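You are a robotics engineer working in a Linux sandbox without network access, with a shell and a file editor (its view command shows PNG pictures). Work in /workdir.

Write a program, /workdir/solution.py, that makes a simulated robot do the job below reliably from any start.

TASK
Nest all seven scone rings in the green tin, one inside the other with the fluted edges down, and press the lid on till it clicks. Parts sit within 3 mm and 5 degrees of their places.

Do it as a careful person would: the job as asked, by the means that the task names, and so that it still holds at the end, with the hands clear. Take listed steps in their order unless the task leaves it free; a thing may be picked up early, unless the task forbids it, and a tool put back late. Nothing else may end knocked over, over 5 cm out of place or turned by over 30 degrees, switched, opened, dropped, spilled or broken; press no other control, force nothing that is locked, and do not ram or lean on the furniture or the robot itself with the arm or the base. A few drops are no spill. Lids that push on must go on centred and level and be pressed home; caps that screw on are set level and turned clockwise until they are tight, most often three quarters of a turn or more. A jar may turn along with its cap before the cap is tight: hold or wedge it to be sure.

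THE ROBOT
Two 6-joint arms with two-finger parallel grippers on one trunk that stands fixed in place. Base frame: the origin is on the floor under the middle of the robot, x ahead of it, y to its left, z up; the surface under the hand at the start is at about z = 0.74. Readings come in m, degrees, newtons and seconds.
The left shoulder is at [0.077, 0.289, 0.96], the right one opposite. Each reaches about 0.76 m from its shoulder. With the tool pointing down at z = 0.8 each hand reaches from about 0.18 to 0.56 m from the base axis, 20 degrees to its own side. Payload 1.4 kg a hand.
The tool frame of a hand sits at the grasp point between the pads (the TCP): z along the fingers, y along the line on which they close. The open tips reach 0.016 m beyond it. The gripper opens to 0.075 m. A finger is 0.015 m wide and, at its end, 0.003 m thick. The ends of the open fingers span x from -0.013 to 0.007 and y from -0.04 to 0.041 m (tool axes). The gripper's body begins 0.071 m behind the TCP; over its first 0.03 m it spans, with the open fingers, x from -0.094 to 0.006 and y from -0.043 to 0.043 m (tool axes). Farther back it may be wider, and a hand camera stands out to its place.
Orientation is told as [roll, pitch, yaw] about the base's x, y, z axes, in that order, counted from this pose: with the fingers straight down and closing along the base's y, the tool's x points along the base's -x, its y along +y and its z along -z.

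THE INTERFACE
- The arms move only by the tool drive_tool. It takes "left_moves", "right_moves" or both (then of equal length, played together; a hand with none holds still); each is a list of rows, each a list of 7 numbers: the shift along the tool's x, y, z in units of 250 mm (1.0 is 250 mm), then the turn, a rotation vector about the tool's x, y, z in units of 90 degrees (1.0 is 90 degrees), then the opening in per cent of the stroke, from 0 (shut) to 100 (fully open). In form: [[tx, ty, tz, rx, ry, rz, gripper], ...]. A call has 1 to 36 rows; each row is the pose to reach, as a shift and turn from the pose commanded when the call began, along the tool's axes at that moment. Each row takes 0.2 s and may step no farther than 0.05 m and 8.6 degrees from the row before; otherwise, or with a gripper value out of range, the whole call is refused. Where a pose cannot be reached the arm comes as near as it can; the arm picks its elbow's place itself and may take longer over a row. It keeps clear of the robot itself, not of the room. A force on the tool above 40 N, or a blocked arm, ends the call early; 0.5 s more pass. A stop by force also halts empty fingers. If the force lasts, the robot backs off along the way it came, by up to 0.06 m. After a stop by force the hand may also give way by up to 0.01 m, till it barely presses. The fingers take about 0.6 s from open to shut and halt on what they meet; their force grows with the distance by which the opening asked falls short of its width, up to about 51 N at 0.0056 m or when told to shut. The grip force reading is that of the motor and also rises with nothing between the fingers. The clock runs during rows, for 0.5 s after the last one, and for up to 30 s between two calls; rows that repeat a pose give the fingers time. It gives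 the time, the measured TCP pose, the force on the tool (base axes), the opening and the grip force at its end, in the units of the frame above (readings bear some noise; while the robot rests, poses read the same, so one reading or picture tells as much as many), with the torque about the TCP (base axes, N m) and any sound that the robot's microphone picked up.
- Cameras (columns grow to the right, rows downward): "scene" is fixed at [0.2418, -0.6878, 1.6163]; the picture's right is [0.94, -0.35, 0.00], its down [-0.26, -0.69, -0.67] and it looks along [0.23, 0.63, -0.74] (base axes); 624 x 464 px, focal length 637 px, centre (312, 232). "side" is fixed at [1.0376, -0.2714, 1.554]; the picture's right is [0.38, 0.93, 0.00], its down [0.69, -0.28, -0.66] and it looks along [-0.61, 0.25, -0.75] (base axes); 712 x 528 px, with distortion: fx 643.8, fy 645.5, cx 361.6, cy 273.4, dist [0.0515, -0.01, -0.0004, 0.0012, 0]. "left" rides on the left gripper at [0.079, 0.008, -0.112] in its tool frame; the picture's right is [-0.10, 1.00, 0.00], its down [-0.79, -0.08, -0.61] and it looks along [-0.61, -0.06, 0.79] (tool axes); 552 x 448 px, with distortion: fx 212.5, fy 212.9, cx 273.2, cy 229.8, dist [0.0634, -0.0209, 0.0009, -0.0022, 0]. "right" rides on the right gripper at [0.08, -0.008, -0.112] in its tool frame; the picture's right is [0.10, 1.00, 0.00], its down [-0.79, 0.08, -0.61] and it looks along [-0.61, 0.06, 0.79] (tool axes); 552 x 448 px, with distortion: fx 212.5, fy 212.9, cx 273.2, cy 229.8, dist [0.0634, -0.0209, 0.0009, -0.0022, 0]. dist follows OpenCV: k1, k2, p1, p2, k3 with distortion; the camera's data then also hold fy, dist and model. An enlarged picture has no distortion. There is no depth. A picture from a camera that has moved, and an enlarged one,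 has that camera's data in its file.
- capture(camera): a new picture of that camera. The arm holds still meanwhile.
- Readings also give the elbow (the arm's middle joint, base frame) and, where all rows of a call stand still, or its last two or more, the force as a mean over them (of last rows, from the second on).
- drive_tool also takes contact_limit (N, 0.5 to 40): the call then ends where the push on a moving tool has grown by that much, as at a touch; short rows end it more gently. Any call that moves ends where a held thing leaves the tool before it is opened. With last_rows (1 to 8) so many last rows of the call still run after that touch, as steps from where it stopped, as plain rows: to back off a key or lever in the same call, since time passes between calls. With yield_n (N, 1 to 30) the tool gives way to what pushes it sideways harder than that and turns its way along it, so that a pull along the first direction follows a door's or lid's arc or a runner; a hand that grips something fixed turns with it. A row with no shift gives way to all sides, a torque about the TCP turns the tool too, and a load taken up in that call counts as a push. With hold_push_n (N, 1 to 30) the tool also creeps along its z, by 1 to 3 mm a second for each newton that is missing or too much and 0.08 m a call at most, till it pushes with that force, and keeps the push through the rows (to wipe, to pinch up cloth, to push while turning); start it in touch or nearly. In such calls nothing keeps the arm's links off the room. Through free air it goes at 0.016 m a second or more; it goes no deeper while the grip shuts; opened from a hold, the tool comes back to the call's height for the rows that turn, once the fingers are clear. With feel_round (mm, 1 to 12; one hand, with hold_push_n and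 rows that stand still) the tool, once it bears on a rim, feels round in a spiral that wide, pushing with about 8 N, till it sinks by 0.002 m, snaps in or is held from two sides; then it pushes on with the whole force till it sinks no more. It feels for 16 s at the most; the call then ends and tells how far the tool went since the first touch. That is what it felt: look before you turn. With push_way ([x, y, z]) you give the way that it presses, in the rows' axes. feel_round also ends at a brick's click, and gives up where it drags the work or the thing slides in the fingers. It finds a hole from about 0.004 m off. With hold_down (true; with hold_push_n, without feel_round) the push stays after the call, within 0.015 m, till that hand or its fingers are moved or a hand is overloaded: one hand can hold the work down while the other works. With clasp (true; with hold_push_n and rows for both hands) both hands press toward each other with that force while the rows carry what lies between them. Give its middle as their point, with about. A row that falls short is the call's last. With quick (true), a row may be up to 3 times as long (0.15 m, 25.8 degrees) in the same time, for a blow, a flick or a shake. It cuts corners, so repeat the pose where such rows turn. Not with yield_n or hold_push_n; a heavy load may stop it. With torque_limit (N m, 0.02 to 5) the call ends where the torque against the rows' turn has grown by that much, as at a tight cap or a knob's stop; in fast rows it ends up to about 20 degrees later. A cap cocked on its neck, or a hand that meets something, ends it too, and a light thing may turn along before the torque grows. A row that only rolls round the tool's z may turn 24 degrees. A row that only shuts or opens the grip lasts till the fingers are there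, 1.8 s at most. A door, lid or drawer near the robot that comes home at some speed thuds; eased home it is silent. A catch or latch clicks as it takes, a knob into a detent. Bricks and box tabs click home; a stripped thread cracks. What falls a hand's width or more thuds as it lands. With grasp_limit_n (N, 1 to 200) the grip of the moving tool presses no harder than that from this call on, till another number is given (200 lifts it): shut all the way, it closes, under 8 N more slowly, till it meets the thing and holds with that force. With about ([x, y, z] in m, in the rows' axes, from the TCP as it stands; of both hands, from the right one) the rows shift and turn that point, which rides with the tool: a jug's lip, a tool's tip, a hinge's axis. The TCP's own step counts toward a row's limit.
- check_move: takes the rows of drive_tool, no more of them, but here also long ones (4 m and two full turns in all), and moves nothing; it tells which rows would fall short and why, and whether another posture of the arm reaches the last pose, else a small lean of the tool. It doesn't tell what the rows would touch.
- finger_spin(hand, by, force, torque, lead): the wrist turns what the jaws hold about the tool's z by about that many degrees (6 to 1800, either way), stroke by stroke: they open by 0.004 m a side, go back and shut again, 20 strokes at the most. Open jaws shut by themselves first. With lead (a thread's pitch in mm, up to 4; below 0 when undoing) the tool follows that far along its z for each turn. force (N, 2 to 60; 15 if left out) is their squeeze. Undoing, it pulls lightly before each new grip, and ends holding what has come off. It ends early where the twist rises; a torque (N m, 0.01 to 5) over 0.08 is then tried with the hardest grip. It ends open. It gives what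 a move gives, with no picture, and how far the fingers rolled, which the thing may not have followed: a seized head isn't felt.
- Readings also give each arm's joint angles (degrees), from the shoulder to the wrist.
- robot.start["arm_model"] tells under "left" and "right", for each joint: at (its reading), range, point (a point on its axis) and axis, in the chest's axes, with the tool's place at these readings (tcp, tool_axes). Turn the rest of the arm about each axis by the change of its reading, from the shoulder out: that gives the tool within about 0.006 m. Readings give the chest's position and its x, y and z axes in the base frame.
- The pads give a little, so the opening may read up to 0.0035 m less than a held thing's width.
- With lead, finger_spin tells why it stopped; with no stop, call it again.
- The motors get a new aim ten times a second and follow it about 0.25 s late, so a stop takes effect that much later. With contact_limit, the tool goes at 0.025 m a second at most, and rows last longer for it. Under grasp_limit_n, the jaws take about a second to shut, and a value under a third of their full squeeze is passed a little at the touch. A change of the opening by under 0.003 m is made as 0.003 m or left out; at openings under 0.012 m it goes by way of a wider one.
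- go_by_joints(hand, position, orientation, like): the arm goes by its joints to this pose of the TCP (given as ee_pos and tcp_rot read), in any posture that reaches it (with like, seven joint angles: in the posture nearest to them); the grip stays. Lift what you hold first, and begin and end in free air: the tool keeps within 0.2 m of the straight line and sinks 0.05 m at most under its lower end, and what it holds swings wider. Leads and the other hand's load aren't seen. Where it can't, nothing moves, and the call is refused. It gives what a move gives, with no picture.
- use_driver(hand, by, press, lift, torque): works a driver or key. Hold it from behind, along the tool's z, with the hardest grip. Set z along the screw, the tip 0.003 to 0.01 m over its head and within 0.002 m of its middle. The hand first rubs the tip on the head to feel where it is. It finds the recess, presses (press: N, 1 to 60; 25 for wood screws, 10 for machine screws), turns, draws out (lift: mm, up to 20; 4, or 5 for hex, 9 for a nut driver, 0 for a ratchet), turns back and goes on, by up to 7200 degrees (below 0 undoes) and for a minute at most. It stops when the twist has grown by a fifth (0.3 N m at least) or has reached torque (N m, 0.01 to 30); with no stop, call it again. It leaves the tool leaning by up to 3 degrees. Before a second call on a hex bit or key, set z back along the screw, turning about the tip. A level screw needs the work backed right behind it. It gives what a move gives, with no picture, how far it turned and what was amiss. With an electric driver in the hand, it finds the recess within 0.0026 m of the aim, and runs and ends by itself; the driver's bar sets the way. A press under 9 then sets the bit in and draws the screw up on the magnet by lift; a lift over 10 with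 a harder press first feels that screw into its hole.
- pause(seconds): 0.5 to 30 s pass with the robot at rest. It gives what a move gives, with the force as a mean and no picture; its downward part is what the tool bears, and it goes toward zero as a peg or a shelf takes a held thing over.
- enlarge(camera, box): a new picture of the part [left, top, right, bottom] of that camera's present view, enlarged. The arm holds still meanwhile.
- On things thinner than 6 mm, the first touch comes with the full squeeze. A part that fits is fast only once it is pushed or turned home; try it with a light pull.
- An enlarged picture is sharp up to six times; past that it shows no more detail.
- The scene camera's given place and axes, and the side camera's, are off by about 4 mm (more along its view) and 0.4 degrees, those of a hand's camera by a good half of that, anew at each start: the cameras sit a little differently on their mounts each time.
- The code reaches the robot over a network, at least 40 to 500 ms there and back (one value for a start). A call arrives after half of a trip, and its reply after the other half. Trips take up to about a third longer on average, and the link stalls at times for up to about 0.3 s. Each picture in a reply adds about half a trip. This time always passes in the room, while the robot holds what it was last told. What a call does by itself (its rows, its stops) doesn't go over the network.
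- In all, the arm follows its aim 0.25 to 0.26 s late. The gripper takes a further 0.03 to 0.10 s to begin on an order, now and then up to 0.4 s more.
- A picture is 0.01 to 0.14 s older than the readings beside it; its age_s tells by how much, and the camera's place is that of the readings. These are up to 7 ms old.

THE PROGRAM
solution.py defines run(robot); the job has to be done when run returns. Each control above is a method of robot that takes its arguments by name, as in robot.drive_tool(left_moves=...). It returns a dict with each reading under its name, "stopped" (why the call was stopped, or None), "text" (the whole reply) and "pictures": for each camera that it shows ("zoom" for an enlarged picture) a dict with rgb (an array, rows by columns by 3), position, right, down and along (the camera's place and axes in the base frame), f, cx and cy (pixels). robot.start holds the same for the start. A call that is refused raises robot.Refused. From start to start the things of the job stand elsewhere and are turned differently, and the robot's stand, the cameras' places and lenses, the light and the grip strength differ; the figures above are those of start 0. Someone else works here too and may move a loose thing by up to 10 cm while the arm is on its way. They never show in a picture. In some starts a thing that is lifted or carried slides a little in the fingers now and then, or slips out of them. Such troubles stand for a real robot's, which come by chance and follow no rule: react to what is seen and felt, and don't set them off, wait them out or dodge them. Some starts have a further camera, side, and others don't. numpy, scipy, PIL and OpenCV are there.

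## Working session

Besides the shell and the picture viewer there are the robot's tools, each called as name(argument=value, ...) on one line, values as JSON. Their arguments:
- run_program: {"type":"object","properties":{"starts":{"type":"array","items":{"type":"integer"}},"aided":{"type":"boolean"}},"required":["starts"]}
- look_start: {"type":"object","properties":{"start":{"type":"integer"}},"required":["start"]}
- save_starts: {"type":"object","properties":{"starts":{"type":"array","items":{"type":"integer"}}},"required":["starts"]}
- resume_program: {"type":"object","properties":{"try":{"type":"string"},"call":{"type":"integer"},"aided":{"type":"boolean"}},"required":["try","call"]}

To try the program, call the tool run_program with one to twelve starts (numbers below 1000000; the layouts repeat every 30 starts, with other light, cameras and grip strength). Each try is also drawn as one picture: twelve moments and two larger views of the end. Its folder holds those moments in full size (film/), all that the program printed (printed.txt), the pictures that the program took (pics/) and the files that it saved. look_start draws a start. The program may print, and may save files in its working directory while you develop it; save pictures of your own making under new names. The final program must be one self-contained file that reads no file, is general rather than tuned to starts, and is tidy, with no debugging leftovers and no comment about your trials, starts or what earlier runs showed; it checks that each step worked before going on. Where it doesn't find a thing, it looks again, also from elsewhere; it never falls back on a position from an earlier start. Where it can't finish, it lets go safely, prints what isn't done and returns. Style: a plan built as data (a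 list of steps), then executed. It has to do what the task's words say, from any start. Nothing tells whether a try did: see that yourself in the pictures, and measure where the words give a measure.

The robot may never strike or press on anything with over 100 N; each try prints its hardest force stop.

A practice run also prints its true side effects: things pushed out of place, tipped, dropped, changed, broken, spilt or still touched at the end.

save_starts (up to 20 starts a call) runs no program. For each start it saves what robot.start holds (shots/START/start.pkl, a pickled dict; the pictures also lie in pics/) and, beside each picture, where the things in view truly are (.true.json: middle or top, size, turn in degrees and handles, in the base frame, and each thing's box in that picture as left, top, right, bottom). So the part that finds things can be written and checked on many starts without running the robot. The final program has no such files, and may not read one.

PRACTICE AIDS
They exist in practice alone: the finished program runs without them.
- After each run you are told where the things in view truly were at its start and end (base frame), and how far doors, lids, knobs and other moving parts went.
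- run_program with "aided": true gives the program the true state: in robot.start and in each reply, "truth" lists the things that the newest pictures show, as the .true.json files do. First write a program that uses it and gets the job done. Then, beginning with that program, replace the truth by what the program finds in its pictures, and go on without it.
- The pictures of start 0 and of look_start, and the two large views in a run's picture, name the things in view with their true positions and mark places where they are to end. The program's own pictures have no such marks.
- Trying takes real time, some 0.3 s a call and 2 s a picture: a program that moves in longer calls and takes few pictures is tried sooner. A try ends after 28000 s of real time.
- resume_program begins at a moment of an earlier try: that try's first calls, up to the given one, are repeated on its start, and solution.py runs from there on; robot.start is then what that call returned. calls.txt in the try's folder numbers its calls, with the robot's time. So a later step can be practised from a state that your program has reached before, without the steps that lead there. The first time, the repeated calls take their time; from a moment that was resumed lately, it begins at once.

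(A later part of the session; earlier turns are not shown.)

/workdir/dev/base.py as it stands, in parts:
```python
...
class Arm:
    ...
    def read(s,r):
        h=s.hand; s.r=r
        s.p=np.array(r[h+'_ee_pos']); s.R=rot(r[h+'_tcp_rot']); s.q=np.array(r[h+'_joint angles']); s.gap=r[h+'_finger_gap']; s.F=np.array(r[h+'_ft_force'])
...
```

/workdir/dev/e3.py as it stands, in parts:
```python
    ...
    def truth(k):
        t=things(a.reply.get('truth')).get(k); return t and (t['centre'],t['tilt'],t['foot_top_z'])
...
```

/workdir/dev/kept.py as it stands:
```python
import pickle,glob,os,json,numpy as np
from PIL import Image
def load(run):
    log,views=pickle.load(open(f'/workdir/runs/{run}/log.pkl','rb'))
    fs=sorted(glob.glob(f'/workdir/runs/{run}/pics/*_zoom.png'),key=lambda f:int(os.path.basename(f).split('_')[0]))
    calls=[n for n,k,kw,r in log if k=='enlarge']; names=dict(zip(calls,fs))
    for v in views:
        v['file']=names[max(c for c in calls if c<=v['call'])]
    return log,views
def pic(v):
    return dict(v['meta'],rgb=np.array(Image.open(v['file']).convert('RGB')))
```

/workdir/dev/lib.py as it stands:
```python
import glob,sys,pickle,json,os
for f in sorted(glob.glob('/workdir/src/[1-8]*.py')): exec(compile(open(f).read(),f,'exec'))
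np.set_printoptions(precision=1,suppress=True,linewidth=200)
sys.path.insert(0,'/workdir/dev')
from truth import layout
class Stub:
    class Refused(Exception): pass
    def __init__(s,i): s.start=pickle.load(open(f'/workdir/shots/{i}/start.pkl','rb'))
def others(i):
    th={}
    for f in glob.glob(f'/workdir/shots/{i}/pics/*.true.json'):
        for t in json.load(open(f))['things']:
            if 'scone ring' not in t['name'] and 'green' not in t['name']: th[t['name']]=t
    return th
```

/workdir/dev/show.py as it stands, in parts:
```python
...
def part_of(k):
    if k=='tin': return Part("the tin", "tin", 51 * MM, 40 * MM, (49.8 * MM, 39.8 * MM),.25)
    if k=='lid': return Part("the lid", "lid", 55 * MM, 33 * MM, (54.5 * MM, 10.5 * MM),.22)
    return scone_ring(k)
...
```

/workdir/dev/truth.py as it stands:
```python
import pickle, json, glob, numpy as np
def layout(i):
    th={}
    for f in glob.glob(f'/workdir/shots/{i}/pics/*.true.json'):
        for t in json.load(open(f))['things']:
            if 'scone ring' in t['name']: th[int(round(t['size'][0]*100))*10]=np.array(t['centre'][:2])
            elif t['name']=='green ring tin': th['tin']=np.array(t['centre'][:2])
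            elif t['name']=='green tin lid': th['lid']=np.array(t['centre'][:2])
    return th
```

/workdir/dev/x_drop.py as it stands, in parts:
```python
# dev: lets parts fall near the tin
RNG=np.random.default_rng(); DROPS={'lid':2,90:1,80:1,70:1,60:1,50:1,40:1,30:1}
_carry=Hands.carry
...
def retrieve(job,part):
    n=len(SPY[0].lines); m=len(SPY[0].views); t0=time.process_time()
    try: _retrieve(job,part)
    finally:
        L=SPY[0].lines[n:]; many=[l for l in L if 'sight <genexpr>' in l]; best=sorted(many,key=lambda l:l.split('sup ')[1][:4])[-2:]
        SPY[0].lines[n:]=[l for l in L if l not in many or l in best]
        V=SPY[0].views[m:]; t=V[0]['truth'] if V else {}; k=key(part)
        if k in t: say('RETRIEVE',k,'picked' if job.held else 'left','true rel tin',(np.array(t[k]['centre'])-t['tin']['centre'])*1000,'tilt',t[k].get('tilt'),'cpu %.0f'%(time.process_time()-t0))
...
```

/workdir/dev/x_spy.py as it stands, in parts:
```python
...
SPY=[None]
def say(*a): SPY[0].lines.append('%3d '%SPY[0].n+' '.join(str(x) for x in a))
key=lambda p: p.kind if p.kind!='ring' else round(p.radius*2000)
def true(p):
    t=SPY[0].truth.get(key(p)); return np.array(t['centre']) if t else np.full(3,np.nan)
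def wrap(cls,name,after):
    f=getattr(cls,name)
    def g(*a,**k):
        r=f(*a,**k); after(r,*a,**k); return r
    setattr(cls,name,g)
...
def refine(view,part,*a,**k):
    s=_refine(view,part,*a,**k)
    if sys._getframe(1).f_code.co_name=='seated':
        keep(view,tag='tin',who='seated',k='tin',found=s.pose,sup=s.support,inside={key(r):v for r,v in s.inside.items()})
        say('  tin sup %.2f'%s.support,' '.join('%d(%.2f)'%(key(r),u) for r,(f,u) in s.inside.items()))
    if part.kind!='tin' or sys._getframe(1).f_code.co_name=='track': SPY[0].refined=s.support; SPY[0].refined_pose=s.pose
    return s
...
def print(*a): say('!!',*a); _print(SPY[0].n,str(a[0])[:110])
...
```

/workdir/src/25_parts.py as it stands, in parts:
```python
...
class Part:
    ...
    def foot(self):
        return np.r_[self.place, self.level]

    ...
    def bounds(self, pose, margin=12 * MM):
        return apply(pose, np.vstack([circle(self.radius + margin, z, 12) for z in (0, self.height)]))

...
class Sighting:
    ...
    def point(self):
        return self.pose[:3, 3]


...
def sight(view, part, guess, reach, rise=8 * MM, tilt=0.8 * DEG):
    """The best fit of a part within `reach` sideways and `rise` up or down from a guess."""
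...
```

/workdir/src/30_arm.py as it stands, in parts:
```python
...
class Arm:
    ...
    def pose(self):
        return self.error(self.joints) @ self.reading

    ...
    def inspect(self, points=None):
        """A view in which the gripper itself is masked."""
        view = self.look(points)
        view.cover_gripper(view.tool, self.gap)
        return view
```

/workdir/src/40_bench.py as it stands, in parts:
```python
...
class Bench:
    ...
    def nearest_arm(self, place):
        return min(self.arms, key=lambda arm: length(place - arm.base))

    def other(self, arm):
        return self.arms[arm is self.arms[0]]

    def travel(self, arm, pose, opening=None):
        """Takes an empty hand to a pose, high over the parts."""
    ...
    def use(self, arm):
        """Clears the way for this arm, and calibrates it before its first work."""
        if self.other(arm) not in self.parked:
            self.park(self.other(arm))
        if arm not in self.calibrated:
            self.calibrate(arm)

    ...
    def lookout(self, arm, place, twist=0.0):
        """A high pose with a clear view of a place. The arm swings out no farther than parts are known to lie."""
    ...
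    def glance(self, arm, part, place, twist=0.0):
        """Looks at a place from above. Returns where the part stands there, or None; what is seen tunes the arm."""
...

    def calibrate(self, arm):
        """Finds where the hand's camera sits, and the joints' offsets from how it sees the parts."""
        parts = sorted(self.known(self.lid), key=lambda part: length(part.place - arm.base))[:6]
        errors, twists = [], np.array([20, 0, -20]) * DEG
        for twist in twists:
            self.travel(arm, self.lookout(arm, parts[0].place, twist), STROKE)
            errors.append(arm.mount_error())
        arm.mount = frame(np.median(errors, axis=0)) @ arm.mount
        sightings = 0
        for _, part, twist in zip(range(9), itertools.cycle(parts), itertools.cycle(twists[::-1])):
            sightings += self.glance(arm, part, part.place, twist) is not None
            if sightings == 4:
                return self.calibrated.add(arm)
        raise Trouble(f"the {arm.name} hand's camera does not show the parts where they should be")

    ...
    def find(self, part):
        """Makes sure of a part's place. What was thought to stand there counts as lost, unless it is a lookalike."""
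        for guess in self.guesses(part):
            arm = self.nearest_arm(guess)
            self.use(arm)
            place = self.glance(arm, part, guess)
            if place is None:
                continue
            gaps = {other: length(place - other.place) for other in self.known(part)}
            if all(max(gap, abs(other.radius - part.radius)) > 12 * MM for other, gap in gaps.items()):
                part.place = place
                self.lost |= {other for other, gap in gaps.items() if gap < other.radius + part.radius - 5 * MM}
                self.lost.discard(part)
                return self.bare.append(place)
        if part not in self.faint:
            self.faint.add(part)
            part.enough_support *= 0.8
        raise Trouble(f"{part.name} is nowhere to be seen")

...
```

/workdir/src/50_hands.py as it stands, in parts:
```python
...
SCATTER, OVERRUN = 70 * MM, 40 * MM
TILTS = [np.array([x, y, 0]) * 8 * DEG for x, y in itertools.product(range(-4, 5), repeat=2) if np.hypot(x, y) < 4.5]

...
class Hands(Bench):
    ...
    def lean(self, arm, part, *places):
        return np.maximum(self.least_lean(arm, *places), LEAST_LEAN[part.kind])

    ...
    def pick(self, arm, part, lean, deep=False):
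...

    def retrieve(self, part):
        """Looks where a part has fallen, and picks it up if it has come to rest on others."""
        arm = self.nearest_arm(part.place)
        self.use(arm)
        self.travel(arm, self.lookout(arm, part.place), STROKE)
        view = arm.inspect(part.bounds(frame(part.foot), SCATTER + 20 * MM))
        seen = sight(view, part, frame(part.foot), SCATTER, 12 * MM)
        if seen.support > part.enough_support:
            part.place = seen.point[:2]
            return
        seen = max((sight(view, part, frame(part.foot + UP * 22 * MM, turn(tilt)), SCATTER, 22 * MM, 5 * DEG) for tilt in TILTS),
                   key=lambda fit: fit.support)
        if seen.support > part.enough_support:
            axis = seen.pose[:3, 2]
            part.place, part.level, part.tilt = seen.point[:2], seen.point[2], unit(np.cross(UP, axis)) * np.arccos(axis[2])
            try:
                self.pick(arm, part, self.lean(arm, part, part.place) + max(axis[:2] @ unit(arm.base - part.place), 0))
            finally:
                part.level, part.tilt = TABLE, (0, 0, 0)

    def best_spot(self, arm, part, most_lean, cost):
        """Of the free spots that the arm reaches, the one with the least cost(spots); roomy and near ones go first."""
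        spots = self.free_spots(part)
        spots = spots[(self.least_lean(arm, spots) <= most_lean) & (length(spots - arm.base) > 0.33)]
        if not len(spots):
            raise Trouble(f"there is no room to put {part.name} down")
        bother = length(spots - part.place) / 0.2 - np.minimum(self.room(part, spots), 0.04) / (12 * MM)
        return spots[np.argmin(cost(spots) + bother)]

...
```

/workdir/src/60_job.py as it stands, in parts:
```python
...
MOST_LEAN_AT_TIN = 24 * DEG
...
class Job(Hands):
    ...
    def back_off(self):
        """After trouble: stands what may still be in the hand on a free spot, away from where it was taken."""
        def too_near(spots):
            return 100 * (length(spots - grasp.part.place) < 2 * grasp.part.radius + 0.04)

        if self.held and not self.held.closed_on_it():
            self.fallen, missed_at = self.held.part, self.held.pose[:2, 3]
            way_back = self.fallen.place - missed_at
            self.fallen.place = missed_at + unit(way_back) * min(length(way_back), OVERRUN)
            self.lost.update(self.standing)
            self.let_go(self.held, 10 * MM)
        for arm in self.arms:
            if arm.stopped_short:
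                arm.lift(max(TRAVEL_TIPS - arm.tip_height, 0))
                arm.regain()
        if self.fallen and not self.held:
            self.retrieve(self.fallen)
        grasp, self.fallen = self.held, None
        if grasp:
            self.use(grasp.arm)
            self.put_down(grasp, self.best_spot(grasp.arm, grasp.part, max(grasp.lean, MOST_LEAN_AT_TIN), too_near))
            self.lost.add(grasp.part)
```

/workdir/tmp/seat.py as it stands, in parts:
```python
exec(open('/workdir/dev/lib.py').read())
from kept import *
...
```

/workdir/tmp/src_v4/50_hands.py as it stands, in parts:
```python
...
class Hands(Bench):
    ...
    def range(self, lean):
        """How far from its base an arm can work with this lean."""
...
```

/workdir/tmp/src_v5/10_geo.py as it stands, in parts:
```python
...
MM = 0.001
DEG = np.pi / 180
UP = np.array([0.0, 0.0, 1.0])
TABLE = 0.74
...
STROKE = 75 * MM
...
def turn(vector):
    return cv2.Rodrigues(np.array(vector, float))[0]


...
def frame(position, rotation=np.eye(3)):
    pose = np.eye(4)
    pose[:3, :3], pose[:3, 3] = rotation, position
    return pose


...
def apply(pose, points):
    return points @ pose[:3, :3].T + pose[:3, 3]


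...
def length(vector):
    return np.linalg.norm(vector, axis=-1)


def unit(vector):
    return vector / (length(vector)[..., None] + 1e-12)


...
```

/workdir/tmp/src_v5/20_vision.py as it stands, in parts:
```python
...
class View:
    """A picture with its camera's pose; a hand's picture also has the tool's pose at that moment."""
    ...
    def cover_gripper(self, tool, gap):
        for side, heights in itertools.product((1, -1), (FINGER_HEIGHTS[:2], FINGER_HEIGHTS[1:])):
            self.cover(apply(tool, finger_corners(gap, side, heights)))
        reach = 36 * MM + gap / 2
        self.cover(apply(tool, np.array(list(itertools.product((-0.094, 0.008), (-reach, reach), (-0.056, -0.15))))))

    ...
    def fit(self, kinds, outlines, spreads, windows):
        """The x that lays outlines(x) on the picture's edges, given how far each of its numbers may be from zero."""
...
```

```bash
cd /workdir && for d in runs/037*; do echo == $d; grep -A1 -B4 "RETRIEVE" $d/trace.txt | grep "RETRIEVE\|sight retrieve\|genexpr\|DROP" | cut -c1-170; grep DROP $d/trace.txt | tr '\n' ';'; echo; done
cat > tmp/drops.py <<'E'
exec(open('/workdir/dev/lib.py').read())
from kept import *
out=[]
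for run in sorted(glob.glob('runs/%s*'%sys.argv[1])):
    log,views=load(run[5:])
    for i,v in enumerate(views):
        if v['tag']=='inspect' and v['who']=='retrieve':
            k=views[i+1]['k']; out.append(dict(v,k=k,run=run[-3:],guess=views[i+1]['guess']))
pickle.dump(out,open('tmp/drops%s.pkl'%sys.argv[1],'wb'))
ims=[]
for v in out:
    im=cv2.resize(pic(v)['rgb'][...,::-1],(320,260),interpolation=cv2.INTER_AREA); t=v['truth'][v['k']]
    cv2.putText(im,'%s %d %s tilt %s z %.0f'%(v['run'],v['call'],v['k'],t.get('tilt'),(t['centre'][2]-.74)*1000),(4,14),0,.5,(0,255,255),1); ims.append(im)
ims+=[ims[0]*0]*(-len(ims)%5)
cv2.imwrite('tmp/drops.png',np.vstack([np.hstack(ims[i:i+5]) for i in range(0,len(ims),5)]))
E
python tmp/drops.py 037
```

```text
== runs/037_start151
112   sight retrieve lid sup 0.38 d [ 1.7 11.5 -1.5] z -1.5 tilt [ 0.2 -0.2] vs true [4.  0.1]
112 RETRIEVE lid left true rel tin [249. 296.  -3.] tilt 0 cpu 0
154 DROP lid at 75
158   sight retrieve lid sup 0.23 d [ 11.3 -21.8 -14.7] z -14.7 tilt [0.  0.2] vs true [ 21.3 -39.1]
158 RETRIEVE lid left true rel tin [42. 77. 17.] tilt 24 cpu 0
154 DROP lid at 75;
== runs/037_start153
124 DROP lid at 15
128   sight retrieve lid sup 0.29 d [26.7  1.5  4.8] z 4.8 tilt [-0.1  0. ] vs true [20.8  5.5]
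128 RETRIEVE lid left true rel tin [ 6. 14. 33.] tilt 9 cpu 0
124 DROP lid at 15;
== runs/037_start155
157 RETRIEVE lid left true rel tin [-4. 67. 20.] tilt 28 cpu 12
161   sight retrieve lid sup 0.23 d [ 4.6 30.2 -0.6] z -0.6 tilt [-0.   0.1] vs true [ 22.3 -26.9]
161 RETRIEVE lid left true rel tin [-9. 67. 20.] tilt 27 cpu 0
228   sight retrieve lid sup 0.23 d [-9.8 49.5 -1.2] z -1.2 tilt [-0.1  0.1] vs true [ 18.8 -22.6]
228 RETRIEVE lid left true rel tin [-20.  83.  17.] tilt 24 cpu 0
101 DROP lid at 16;
== runs/037_start157
139   sight retrieve lid sup 0.14 d [ 34.4 -43.5  -3.6] z -3.6 tilt [0.  0.1] vs true [ 45.  -56.2]
139   sight <genexpr> lid sup 0.21 d [ 31.3 -44.4 -14.9] z 7.1 tilt [-3.8 -0. ] vs true [ 41.8 -57.2]
139   sight <genexpr> lid sup 0.21 d [ 29.8 -44.5 -12.6] z 9.4 tilt [-2.6 -0.1] vs true [ 40.4 -57.3]
139 RETRIEVE lid left true rel tin [-24.  64.  20.] tilt 27 cpu 8
135 DROP lid at 52;
== runs/037_start159
156 RETRIEVE lid picked true rel tin [55. 86. 16.] tilt 22 cpu 9
203 DROP lid at 56
207   sight retrieve lid sup 0.35 d [-33.1 -48.6  14.4] z 14.4 tilt [-0.   0.6] vs true [-33.4 -60.8]
207 RETRIEVE lid left true rel tin [45. 55. 19.] tilt 26 cpu 0
138 DROP lid at 92;203 DROP lid at 56;
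== runs/037_start160
113 DROP lid at 96
117   sight retrieve lid sup 0.27 d [ 7.6  3.  23. ] z 23.0 tilt [-0.7 -0.1] vs true [ 2.5 -1.7]
117 RETRIEVE lid left true rel tin [58. 82. 33.] tilt 4 cpu 0
113 DROP lid at 96;
== runs/037_start161
129 RETRIEVE lid picked true rel tin [25. 62. 20.] tilt 28 cpu 9
196 RETRIEVE lid picked true rel tin [25. 63. 20.] tilt 27 cpu 8
264 RETRIEVE 90 picked true rel tin [ 23. -53.  21.] tilt 39 cpu 12
376 RETRIEVE 80 picked true rel tin [  9. 111.  20.] tilt 90 cpu 14
490   sight retrieve 80 sup 0.08 d [-68.1  62.6   9.5] z 9.5 tilt [0. 0.] vs true [60.  59.6]
490   sight <genexpr> 80 sup 0.11 d [-58.1  -0.1 -51.5] z -29.5 tilt [-21.9 -24.6] vs true [69.9 -3.1]
490   sight <genexpr> 80 sup 0.11 d [-56.   19.  -35.1] z -13.1 tilt [-14.8 -31.1] vs true [72.1 16. ]
490 RETRIEVE 80 left true rel tin [  9. 111.  20.] tilt 90 cpu 12
111 DROP lid at 53;178 DROP lid at 49;246 DROP 90 at 58;356 DROP 80 at 49;
== runs/037_start165
129 RETRIEVE lid picked true rel tin [ 0.  0. 29.] tilt 0 cpu 7
180 DROP lid at 40
185   sight retrieve lid sup 0.25 d [16.9  1.  -1.1] z -1.1 tilt [-0.  -0.2] vs true [29.2 30.2]
185 RETRIEVE lid left true rel tin [-20. -66.  19.] tilt 27 cpu 0
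233 DROP 90 at 21
237   sight retrieve 90 sup 0.39 d [37.3 16.3 -1.2] z -1.2 tilt [0.3 0.2] vs true [36.9 20.4]
237 RETRIEVE 90 left true rel tin [ 14. -22.  43.] tilt 10 cpu 0
111 DROP lid at 4;180 DROP lid at 40;233 DROP 90 at 21;
```

View /workdir/tmp/drops.png

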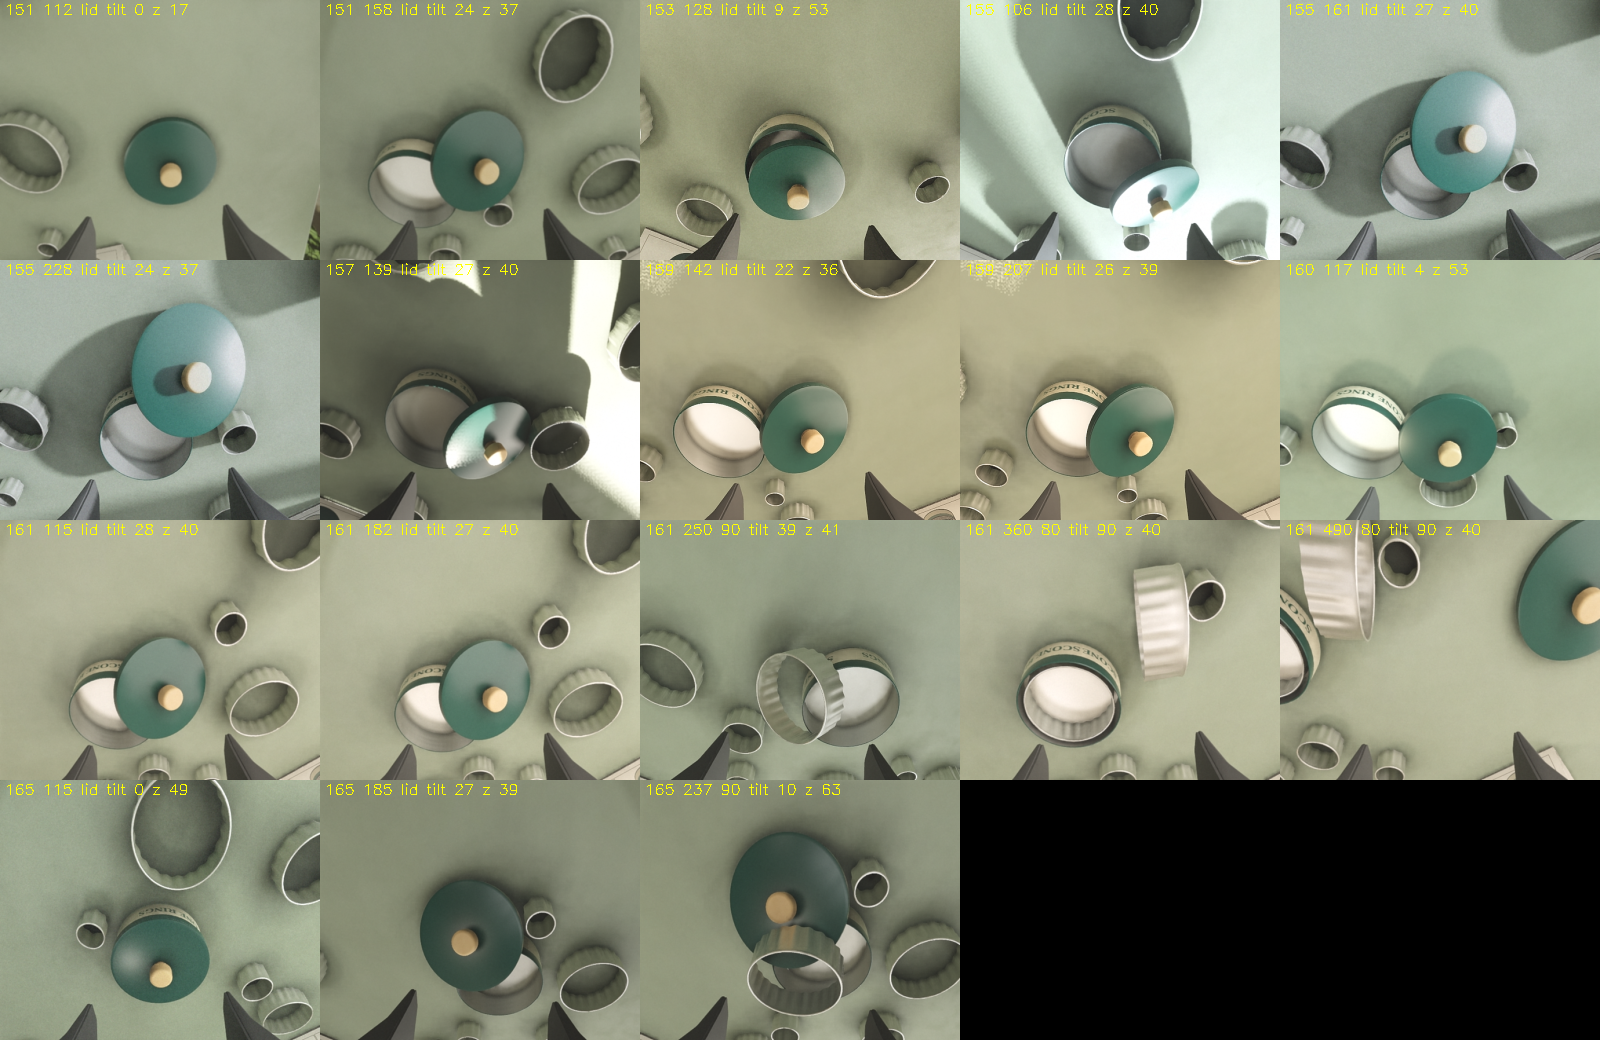

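```bash
cd /workdir && cat > tmp/ret.py <<'E'
exec(open('/workdir/dev/show.py').read().split("if __name__")[0])
import time
from multiprocessing import Pool
def one(v):
    cv2.setNumThreads(1)
    view=View(pic(v),v['pose'],v['tool']); view.cover_gripper(view.tool,v['gap']); part=part_of(v['k']); foot=v['guess'][:3,3]*[1,1,0]+UP*TABLE; t=v['truth'][v['k']]
    flat=sight(view,part,frame(foot),SCATTER,12*MM)
    S=sorted((sight(view,part,frame(foot+UP*22*MM,turn(tilt)),SCATTER,22*MM,5*DEG) for tilt in TILTS),key=lambda s:-s.support)
    d=lambda s:'%.2f tilt %2.0f z %3.0f err %s'%(s.support,np.arccos(s.pose[2,2])/DEG,(s.point[2]-TABLE)*1000,(apply(s.pose,UP*part.height/2)-t['centre'])*1000)
    good=sum(length(s.point-S[0].point)<.004 for s in S); other=next((s for s in S if length(s.point-S[0].point)>.008),S[-1])
    return '%s %d %s true tilt %s off %.0f| flat %.2f | best %s (%d) | next %.2f'%(v['run'],v['call'],v['k'],t.get('tilt'),length(foot[:2]-t['centre'][:2])*1000,flat.support,d(S[0]),good,other.support)
if __name__=='__main__':
    for l in Pool(2).map(one,pickle.load(open('tmp/drops%s.pkl'%sys.argv[1],'rb'))): print(l)
E
time OMP_NUM_THREADS=1 python tmp/ret.py 037
```

```text
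151 112 lid true tilt 0 off 12| flat 0.38 | best 0.38 tilt  0 z  -2 err [ 4.2 -0.  -2.3] (19) | next 0.28
151 158 lid true tilt 24 off 20| flat 0.23 | best 0.35 tilt 24 z  22 err [ 2.  -3.2  0.4] (10) | next 0.28
153 128 lid true tilt 9 off 7| flat 0.29 | best 0.39 tilt  9 z  38 err [-3.5  3.1  0.9] (6) | next 0.38
155 106 lid true tilt 28 off 50| flat 0.21 | best 0.33 tilt  0 z  16 err [ 15.1 -57.7  -7.5] (5) | next 0.28
155 161 lid true tilt 27 off 60| flat 0.23 | best 0.33 tilt 27 z  24 err [ 0.9 -4.2 -0.8] (17) | next 0.31
155 228 lid true tilt 24 off 78| flat 0.23 | best 0.33 tilt 33 z  23 err [ -8.8 -11.1  -0.5] (21) | next 0.33
157 139 lid true tilt 27 off 17| flat 0.14 | best 0.21 tilt  1 z  13 err [ 37.7 -57.5 -10.2] (2) | next 0.20
159 142 lid true tilt 22 off 8| flat 0.21 | best 0.45 tilt 22 z  20 err [ 4.4  3.5 -0.8] (13) | next 0.38
159 207 lid true tilt 26 off 12| flat 0.35 | best 0.47 tilt 27 z  25 err [5.5 3.  0.5] (13) | next 0.37
160 117 lid true tilt 4 off 7| flat 0.27 | best 0.43 tilt  5 z  35 err [-3.2  0.3 -1.6] (21) | next 0.31
161 115 lid true tilt 28 off 14| flat 0.19 | best 0.42 tilt 29 z  26 err [ 0.6 -1.6  0.3] (12) | next 0.34
161 182 lid true tilt 27 off 16| flat 0.21 | best 0.42 tilt 28 z  26 err [-0.7 -0.2  0.8] (14) | next 0.34
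161 250 90 true tilt 39 off 7| flat 0.25 | best 0.54 tilt 39 z  31 err [-1.3  2.2  2.8] (5) | next 0.33
161 360 80 true tilt 90 off 77| flat 0.27 | best 0.57 tilt  1 z  34 err [-17.9 -97.2  10.4] (10) | next 0.44
161 490 80 true tilt 90 off 128| flat 0.08 | best 0.11 tilt 18 z  62 err [ 58.  -56.   36.8] (1) | next 0.11
165 115 lid true tilt 0 off 4| flat 0.11 | best 0.56 tilt  1 z  33 err [3.6 1.5 0.9] (18) | next 0.35
165 185 lid true tilt 27 off 32| flat 0.25 | best 0.44 tilt 27 z  25 err [3.7 0.9 1.1] (17) | next 0.34
165 237 90 true tilt 10 off 4| flat 0.39 | best 0.70 tilt 11 z  48 err [0.7 2.2 1. ] (5) | next 0.40
real	1m9.881s
user	2m13.267s
sys	0m0.305s
```

```bash
cd /workdir && grep -A12 "DROP lid at 16" runs/037_start155/trace.txt | cut -c1-150; grep -B12 "!! Could not back off: some" runs/037_start155/trace.txt | cut -c1-150; echo; grep -A22 "DROP 80" runs/037_start161/trace.txt | cut -c1-150;  grep -B4 "stopped short" runs/037_start165/trace.txt runs/037_start161/trace.txt| tail -12 | cut -c1-190
```

```text
101 DROP lid at 16
101 !! Could not drop the lid: dropped.
106   sight retrieve lid sup 0.21 d [ 5.4 -5.1  0.5] z 0.5 tilt [ 0.1 -0. ] vs true [ 19.5 -53. ]
106   sight <genexpr> lid sup 0.33 d [ 1.7 -9.3 -7.4] z 14.6 tilt [-1.1 -0.2] vs true [ 15.8 -57.2]
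106   sight <genexpr> lid sup 0.33 d [ 1.  -9.7 -5.9] z 16.1 tilt [-0.2 -0.4] vs true [ 15.1 -57.6]
109   sight follow lid sup 0.36 d [ 0.  -3.5  6. ] z 22.0 tilt [-0.7 -0.3] vs true [ 15.2 -61.1]
111   sight follow lid sup 0.37 d [-0.3  0.2  0.2] z 22.3 tilt [-1.  -0.2] vs true [ 14.9 -60.9]
113   sight follow lid sup 0.38 d [-0.9  1.6  1. ] z 23.2 tilt [-1.  -0.2] vs true [ 14.  -59.3]
115   sight follow lid sup 0.39 d [-0.8  0.8  0.4] z 23.7 tilt [-1.  -0.3] vs true [ 21.2 -63.5]
117   sight follow lid sup 0.39 d [0.8 3.8 0.7] z 24.3 tilt [-1.  -0.4] vs true [ 19.  -45.7]
119   sight follow lid sup 0.39 d [-1.3  1.1 -0.1] z 24.2 tilt [-1.  -0.4] vs true [ 18.8 -47.7]
121   sight follow lid sup 0.38 d [ 0.6 -0.4  0.2] z 24.4 tilt [-1.  -0.4] vs true [ 18.4 -43. ]
123   sight follow lid sup 0.40 d [-1.3  1.3 -0.3] z 24.1 tilt [-1.  -0.4] vs true [ 18.1 -46.7]
137   sight follow lid sup 0.39 d [-0.9  1.1 -0.2] z 24.4 tilt [-0.9 -0.5] vs true [ 19.6 -46.7]
139   sight follow lid sup 0.39 d [0.2 0.6 0.4] z 24.8 tilt [-0.9 -0.4] vs true [ 18.8 -43.2]
141   sight follow lid sup 0.38 d [-1.   1.3  0.2] z 25.0 tilt [-0.8 -0.5] vs true [ 19.8 -46.8]
143   sight follow lid sup 0.39 d [-0.3  1.2 -1. ] z 24.1 tilt [-0.9 -0.6] vs true [ 18.6 -42.6]
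145   sight follow lid sup 0.39 d [0.7 1.  0.4] z 24.5 tilt [-0.9 -0.4] vs true [ 19.2 -42.6]
147   sight follow lid sup 0.39 d [-0.5  2.   0.2] z 24.7 tilt [-0.9 -0.5] vs true [ 19.7 -46.6]
149   sight follow lid sup 0.39 d [ 0.2 -0.3  0.2] z 24.8 tilt [-1.  -0.5] vs true [ 19.9 -42.8]
151   sight follow lid sup 0.38 d [-1.6  1.5 -0. ] z 24.8 tilt [-0.8 -0.5] vs true [ 19.4 -46.3]
153   sight follow lid sup 0.40 d [0.9 1.4 0.1] z 24.9 tilt [-1.  -0.4] vs true [ 19.3 -42.9]
155   sight follow lid sup 0.39 d [-1.3  1.4 -0.2] z 24.6 tilt [-0.8 -0.5] vs true [ 20.  -47.5]
157   sight follow lid sup 0.39 d [0.7 1.4 0.4] z 25.1 tilt [-1.  -0.5] vs true [ 19.7 -43.1]
157 RETRIEVE lid left true rel tin [-4. 67. 20.] tilt 28 cpu 12
157 !! Could not back off: something is in the right hand's way.

356 DROP 80 at 49
356 !! Could not nest the 80 mm ring: dropped.
360   sight retrieve 80 sup 0.27 d [-36.9 -29.6  -2.7] z -2.7 tilt [ 0.1 -0.2] vs true [ -14.2 -103.4]
360   sight <genexpr> 80 sup 0.57 d [-40.6 -23.5  12.7] z 34.7 tilt [-0.3  0.8] vs true [-17.9 -97.2]
360   sight <genexpr> 80 sup 0.57 d [-40.4 -23.7  12.4] z 34.4 tilt [-0.5  0.7] vs true [-17.7 -97.4]
360   sight <genexpr> 80 sup 0.57 d [-40.6 -23.5  12.7] z 34.7 tilt [-0.3  0.8] vs true [-17.9 -97.2]
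363   sight follow 80 sup 0.60 d [ -4.6 -10.6  -7.4] z 27.0 tilt [-0.1  0.7] vs true [ -22.3 -108. ]
365   sight follow 80 sup 0.59 d [-1.1 -0.9 -3.5] z 23.8 tilt [0.1 0.6] vs true [ -23.6 -108.8]
367   sight follow 80 sup 0.59 d [0.2 0.8 0. ] z 23.3 tilt [0.1 0.8] vs true [ -23.3 -108.3]
369   sight follow 80 sup 0.59 d [-1.1 -0.2 -1.5] z 21.4 tilt [0.1 0.7] vs true [ -24.4 -108.7]
371   sight follow 80 sup 0.60 d [ 0.1  0.2 -1.4] z 19.5 tilt [-0.   0.8] vs true [ -24.1 -108.8]
373   sight follow 80 sup 0.60 d [ 0.3 -0.1  0. ] z 19.0 tilt [-0.1  0.8] vs true [ -24.2 -109. ]
376   sight track 80 sup 0.14 d [9.2 5.3 2.9] z 82.5 tilt [-0.8 -1.4] vs true [ -16.5 -102.2]
376   TRACK 80 sup 0.13 unseen 1 change [0. 0. 0.] [0. 0. 0.] drift [ 1.1 -0.1  0.8] [-0.2  0.3 -0.3] gap 0.0
376 picked 80 left lean 13 gap 0.0 grip_height 24.9 tilt [0.1 0.4]
376 RETRIEVE 80 picked true rel tin [  9. 111.  20.] tilt 90 cpu 14
377 !! Could not back off: the left arm stopped short (out of reach).
380 !! Could not back off: the left arm stopped short (out of reach).
383 !! Could not back off: the left arm stopped short (out of reach).
386   sight glance tin sup 0.45 d [ 2.8 -2.   2.1] z 2.1 tilt [-0.3 -0.5] vs true [-1.9  3.7]
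386   learn right [ 0.7  1.4 -1.5  2.3  2.5 -0.1]
388   sight spot_tin tin sup 0.47 d [-3.3  1.1 -0.8] z -0.8 tilt [-0.7 -1. ] vs true [-5.3  4.9]
388   tin sup 0.47 90(0.71) 80(0.23)
runs/037_start161/trace.txt-376   TRACK 80 sup 0.13 unseen 1 change [0. 0. 0.] [0. 0. 0.] drift [ 1.1 -0.1  0.8] [-0.2  0.3 -0.3] gap 0.0
runs/037_start161/trace.txt-376 picked 80 left lean 13 gap 0.0 grip_height 24.9 tilt [0.1 0.4]
runs/037_start161/trace.txt-376 RETRIEVE 80 picked true rel tin [  9. 111.  20.] tilt 90 cpu 14
runs/037_start161/trace.txt:377 !! Could not back off: the left arm stopped short (out of reach).
runs/037_start161/trace.txt:380 !! Could not back off: the left arm stopped short (out of reach).
runs/037_start161/trace.txt:383 !! Could not back off: the left arm stopped short (out of reach).
--
runs/037_start161/trace.txt-563   sight glance 30 sup 0.66 d [-0.1 -0.1  0.3] z 0.3 tilt [0.1 0.4] vs true [-0.1 -0.4]
runs/037_start161/trace.txt-563   learn left [0.3 0.  0.2 0.  1.5 0.9]
runs/037_start161/trace.txt-565   sight glance lid sup 0.46 d [ 0.1 -0.  -0.8] z -0.8 tilt [-0.2  0. ] vs true [1.3 4.8]
runs/037_start161/trace.txt-565   learn left [0.3 0.  0.2 0.1 1.5 1. ]
runs/037_start161/trace.txt:567 !! Could not nest the 80 mm ring: the left arm stopped short (stopped in row 8 (left hand): the arm was blocked; the commanded pose is now the measured one).
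```

```bash
cd /workdir && python - <<'E'
f='src/50_hands.py'
s=open(f).read()
a=s.index("    def retrieve("); b=s.index("    def best_spot(")
s=s[:a]+'''    def fallen_pose(self, arm, part):
        """The pose of a part that may lie on others, or None. It takes two views, as a larger ring can pass for a nearer one."""
        views = []
        for twist in (35 * DEG, -35 * DEG):
            self.travel(arm, self.lookout(arm, part.place, twist), STROKE)
            views.append(arm.inspect(part.bounds(frame(part.foot), SCATTER + 20 * MM)))
        guesses = [frame(part.foot)] + [frame(part.foot + UP * 30 * MM, turn(tilt)) for tilt in TILTS]
        fits = [sight(views[0], part, guess, SCATTER, 16 * MM, 5 * DEG) for guess in guesses]
        supports = [min(fit.support, refine(views[1], part, fit.pose, 2 * MM, 2 * DEG).support) for fit in fits]
        return fits[np.argmax(supports)].pose if max(supports) > part.enough_support else None

    def retrieve(self, part):
        """Looks where a part has fallen, and picks it up if it has come to rest on others."""
        arm = self.nearest_arm(part.place)
        self.use(arm)
        pose = self.fallen_pose(arm, part)
        if pose is None:
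            return
        axis, part.place = pose[:3, 2], pose[:2, 3]
        if pose[2, 3] > TABLE + 12 * MM or axis[2] < np.cos(10 * DEG):
            part.level, part.tilt = pose[2, 3], unit(np.cross(UP, axis)) * np.arccos(axis[2])
            try:
                self.pick(arm, part, self.lean(arm, part, part.place) + max(axis[:2] @ unit(arm.base - part.place), 0))
            finally:
                part.level, part.tilt = TABLE, (0, 0, 0)

'''+s[b:]
s=s.replace("* 8 * DEG for x, y in itertools.product(range(-4, 5), repeat=2) if np.hypot(x, y) < 4.5]","* 9 * DEG for x, y in itertools.product(range(-4, 5), repeat=2) if np.hypot(x, y) < 4.5]")
open(f,'w').write(s)
f='dev/x_drop.py'
s=open(f).read()
s=s.replace("'sight <genexpr>' in l","'sight <listcomp>' in l or 'sight fallen_pose' in l").replace("DROPS={'lid':2,","DROPS={'lid':int(RNG.choice([0,0,2])),").replace("90:1,80:1","90:int(RNG.random()<.5),80:int(RNG.random()<.5)")
s+='''
def _fp(r,job,arm,part):
    t=SPY[0].truth.get(key(part),{})
    say('FALLEN',key(part),'true tilt',t.get('tilt'),'z %.0f'%((true(part)[2]-TABLE)*1000-16),*(['none'] if r is None else ['found tilt %.0f z %.0f err'%(np.arccos(r[2,2])/DEG,(r[2,3]-TABLE)*1000),(apply(r,UP*part.height/2)-true(part))*1000]))
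wrap(Hands,'fallen_pose',_fp)
'''
open(f,'w').write(s)
E
grep -B6 "stopped short" runs/037_start165/trace.txt | cut -c1-160; python - <<'E'
import pickle,numpy as np
np.set_printoptions(suppress=True,linewidth=200,precision=3)
for run,n0 in (('037_start165',440),('037_start161',567),('037_start161',377)):
    log,views=pickle.load(open(f'/workdir/runs/{run}/log.pkl','rb'))
    for n,k,kw,r in log:
        if n0-3<=n<=n0 and k=='drive_tool': print(run,n,list(kw),len(list(kw.values())[0]),r['left_ee_pos'],r['left_tcp_rot'],r['left_finger_gap'],r['right_ee_pos'],r['text'].split('\n')[-1][:200] if n==n0 else '')
E
./mk.sh dev/x_spy.py dev/x_drop.py
```

```text
381   learn right [ 1.6 -0.5 -0.1 -1.4  2.3 -0.3]
384   sight glance 40 sup 0.71 d [-0.3  0.5  2.6] z 2.6 tilt [ 0.3 -0.4] vs true [2.5 1.3]
384   learn left [-0.7 -0.4  0.1 -0.9 -1.  -2. ]
387   sight glance 30 sup 0.78 d [-0.3 -0.1  1.8] z 1.8 tilt [0.4 0.3] vs true [ 1.5 -0.7]
387   learn right [ 1.6 -0.5 -0.1 -1.4  2.3 -0.3]
389   sight glance lid sup 0.21 d [-14.6 -20.7   3.8] z 3.8 tilt [-1.5 -1.6] vs true [10.2  8.7]
440 !! Could not nest the 90 mm ring: the left arm stopped short (stopped in row 16 (left hand): the force on the tool passed its limit at 40 N (the readings ar
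037_start165 440 ['left_moves'] 17 [0.2619, 0.4849, 0.9292] [1.1, -10.7, 44.2] 0.0 [0.2301, -0.3952, 0.9601] stopped in row 16 (left hand): the force on the tool passed its limit at 40 N (the readings are from after the stop); the commanded pose is now the measured one
037_start161 564 ['left_moves'] 7 [0.4344, 0.2319, 0.9325] [-1.2, -12.8, -10.9] 0.0749 [0.24, -0.3972, 0.9595] 
037_start161 567 ['left_moves'] 12 [0.348, 0.463, 0.8816] [-0.3, -13.3, 25.1] 0.016 [0.2402, -0.3976, 0.9593] stopped in row 8 (left hand): the arm was blocked; the commanded pose is now the measured one
037_start161 374 ['left_moves'] 2 [0.3494, 0.0039, 0.8004] [-2.1, -12.9, -9.9] 0.0 [0.2381, -0.3963, 0.9612] 
037_start161 375 ['left_moves'] 11 [0.3493, 0.0046, 0.8626] [-2.0, -12.5, -9.9] 0.0 [0.2381, -0.3963, 0.9612] 
037_start161 377 ['left_moves'] 9 [0.3715, -0.1344, 0.8609] [-1.1, -15.2, -56.8] 0.0 [0.2381, -0.3962, 0.9612] chest axes: [[1.0, 0.0, 0.0], [0.0, 1.0, 0.0], [0.0, 0.0, 1.0]]
```

```bash
cd /workdir && awk '$1>=484 && $1<=567' runs/037_start161/trace.txt | grep -v learn | cut -c1-150 | tail -22; echo; awk '$1>=340 && $1<=440' runs/037_start165/trace.txt | grep -v learn | cut -c1-150 | tail -22
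```

```text
484   sight glance 80 sup 0.26 d [-8.6 -2.9  6.5] z 6.5 tilt [-2.9  1.7] vs true [345.3  -6.6]
484 !! Could not nest the 80 mm ring: the 80 mm ring is nowhere to be seen.
490   sight retrieve 80 sup 0.08 d [-68.1  62.6   9.5] z 9.5 tilt [0. 0.] vs true [60.  59.6]
490   sight <genexpr> 80 sup 0.11 d [-58.1  -0.1 -51.5] z -29.5 tilt [-21.9 -24.6] vs true [69.9 -3.1]
490   sight <genexpr> 80 sup 0.11 d [-56.   19.  -35.1] z -13.1 tilt [-14.8 -31.1] vs true [72.1 16. ]
490 RETRIEVE 80 left true rel tin [  9. 111.  20.] tilt 90 cpu 12
493   sight glance tin sup 0.46 d [-0.3  0.4  2.3] z 2.3 tilt [-0.3 -0.5] vs true [-2.3  4.2]
495   sight spot_tin tin sup 0.47 d [-3.5  1.4 -0.8] z -0.8 tilt [-0.8 -0.9] vs true [-5.8  5.6]
495   tin sup 0.47 90(0.71) 80(0.23)
495 seated 80 False 90:[ 0.7 -0.4]/[ 0. -1.]
498   sight glance 80 sup 0.01 d [26.5 -1.5  0. ] z 0.0 tilt [0. 0.] vs true [154.6  -4.6]
505   sight glance 80 sup 0.26 d [-7.6 -4.6  6.3] z 6.3 tilt [-3.1  2. ] vs true [345.4  -6.7]
526   sight glance 80 sup 0.18 d [-16.6   7.5  -9. ] z -9.0 tilt [-0.4 -0.2] vs true [-18.6 574.5]
549   sight glance 80 sup 0.32 d [  2.7 -22.4   6.5] z 6.5 tilt [0.4 0.9] vs true [-47.3 486.6]
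552   sight glance 70 sup 0.68 d [-0.7 -0.1  0.8] z 0.8 tilt [-0.4 -0. ] vs true [-0.8 -3.5]
555   sight glance 60 sup 0.64 d [-0.1  0.2  0.4] z 0.4 tilt [-0.   0.1] vs true [0.2 2. ]
558   sight glance 50 sup 0.70 d [-0.7 -0.5  0.6] z 0.6 tilt [-0.3 -0.4] vs true [-1.7  0.1]
560   sight glance 40 sup 0.69 d [-1.2 -0.5  0.2] z 0.2 tilt [-0.4 -0.5] vs true [-2.1  1.7]
563   sight glance 30 sup 0.66 d [-0.1 -0.1  0.3] z 0.3 tilt [0.1 0.4] vs true [-0.1 -0.4]
565   sight glance lid sup 0.46 d [ 0.1 -0.  -0.8] z -0.8 tilt [-0.2  0. ] vs true [1.3 4.8]
567 !! Could not nest the 80 mm ring: the left arm stopped short (stopped in row 8 (left hand): the arm was blocked; the commanded pose is now the mea

340   sight glance 90 sup 0.28 d [ 11.3 -29.8  -9.7] z -9.7 tilt [-2.8  1.8] vs true [356.3 116.4]
340 !! Could not nest the 90 mm ring: the 90 mm ring is nowhere to be seen.
342   sight spot_tin tin sup 0.40 d [2.8 1.7 2.2] z 2.2 tilt [0.2 0. ] vs true [5.6 1.1]
342   tin sup 0.39 90(0.15)
342 seated 90 False 
344   sight glance 90 sup 0.13 d [-21.6 -31.4  -9.3] z -9.3 tilt [1.7 1.1] vs true [ 9.3 -6. ]
370   sight glance 90 sup 0.06 d [-23.1 -28.7 -10.6] z -10.6 tilt [0.1 0.2] vs true [-459.1   67.3]
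372   sight glance 90 sup 0.27 d [-10.6 -18.1  -3.2] z -3.2 tilt [-0.2 -1.1] vs true [-120.6  612.9]
374   sight glance 80 sup 0.68 d [-0.1 -0.  -0.8] z -0.8 tilt [ 0.3 -0.1] vs true [1.8 0.8]
376   sight glance 70 sup 0.67 d [-0.1  0.4  2.8] z 2.8 tilt [ 0.2 -0.6] vs true [4.  2.3]
378   sight glance 60 sup 0.67 d [ 0.2 -0.  -0.2] z -0.2 tilt [ 0.5 -0.4] vs true [1.6 1.6]
381   sight glance 50 sup 0.71 d [ 0.4 -0.8 -1. ] z -1.0 tilt [0.3 0.6] vs true [4.6 1.6]
384   sight glance 40 sup 0.71 d [-0.3  0.5  2.6] z 2.6 tilt [ 0.3 -0.4] vs true [2.5 1.3]
387   sight glance 30 sup 0.78 d [-0.3 -0.1  1.8] z 1.8 tilt [0.4 0.3] vs true [ 1.5 -0.7]
389   sight glance lid sup 0.21 d [-14.6 -20.7   3.8] z 3.8 tilt [-1.5 -1.6] vs true [10.2  8.7]
440 !! Could not nest the 90 mm ring: the left arm stopped short (stopped in row 16 (left hand): the force on the tool passed its limit at 40 N (the r
```

```bash
cd /workdir && python - <<'E'
def sub(f,a,b,n=1):
    s=open(f).read(); assert s.count(a)==n,(f,a,s.count(a)); open(f,'w').write(s.replace(a,b))
sub('src/60_job.py',"max(grasp.lean, MOST_LEAN_AT_TIN), too_near","grasp.lean, too_near")
sub('src/40_bench.py','''            if place is None:
                continue
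''','''            if place is None or (part in self.faint and not self.confirms(arm, part, place)):
                continue
''')
sub('src/40_bench.py','''    def calibrate(self, arm):''','''    def confirms(self, arm, part, place):
        """Whether a look from another angle shows the part at the same place."""
        again = self.glance(arm, part, place, 30 * DEG)
        return again is not None and length(again - place) < 6 * MM

    def calibrate(self, arm):''')
E
./mk.sh dev/x_spy.py dev/x_drop.py
```

```text
(no output)
```

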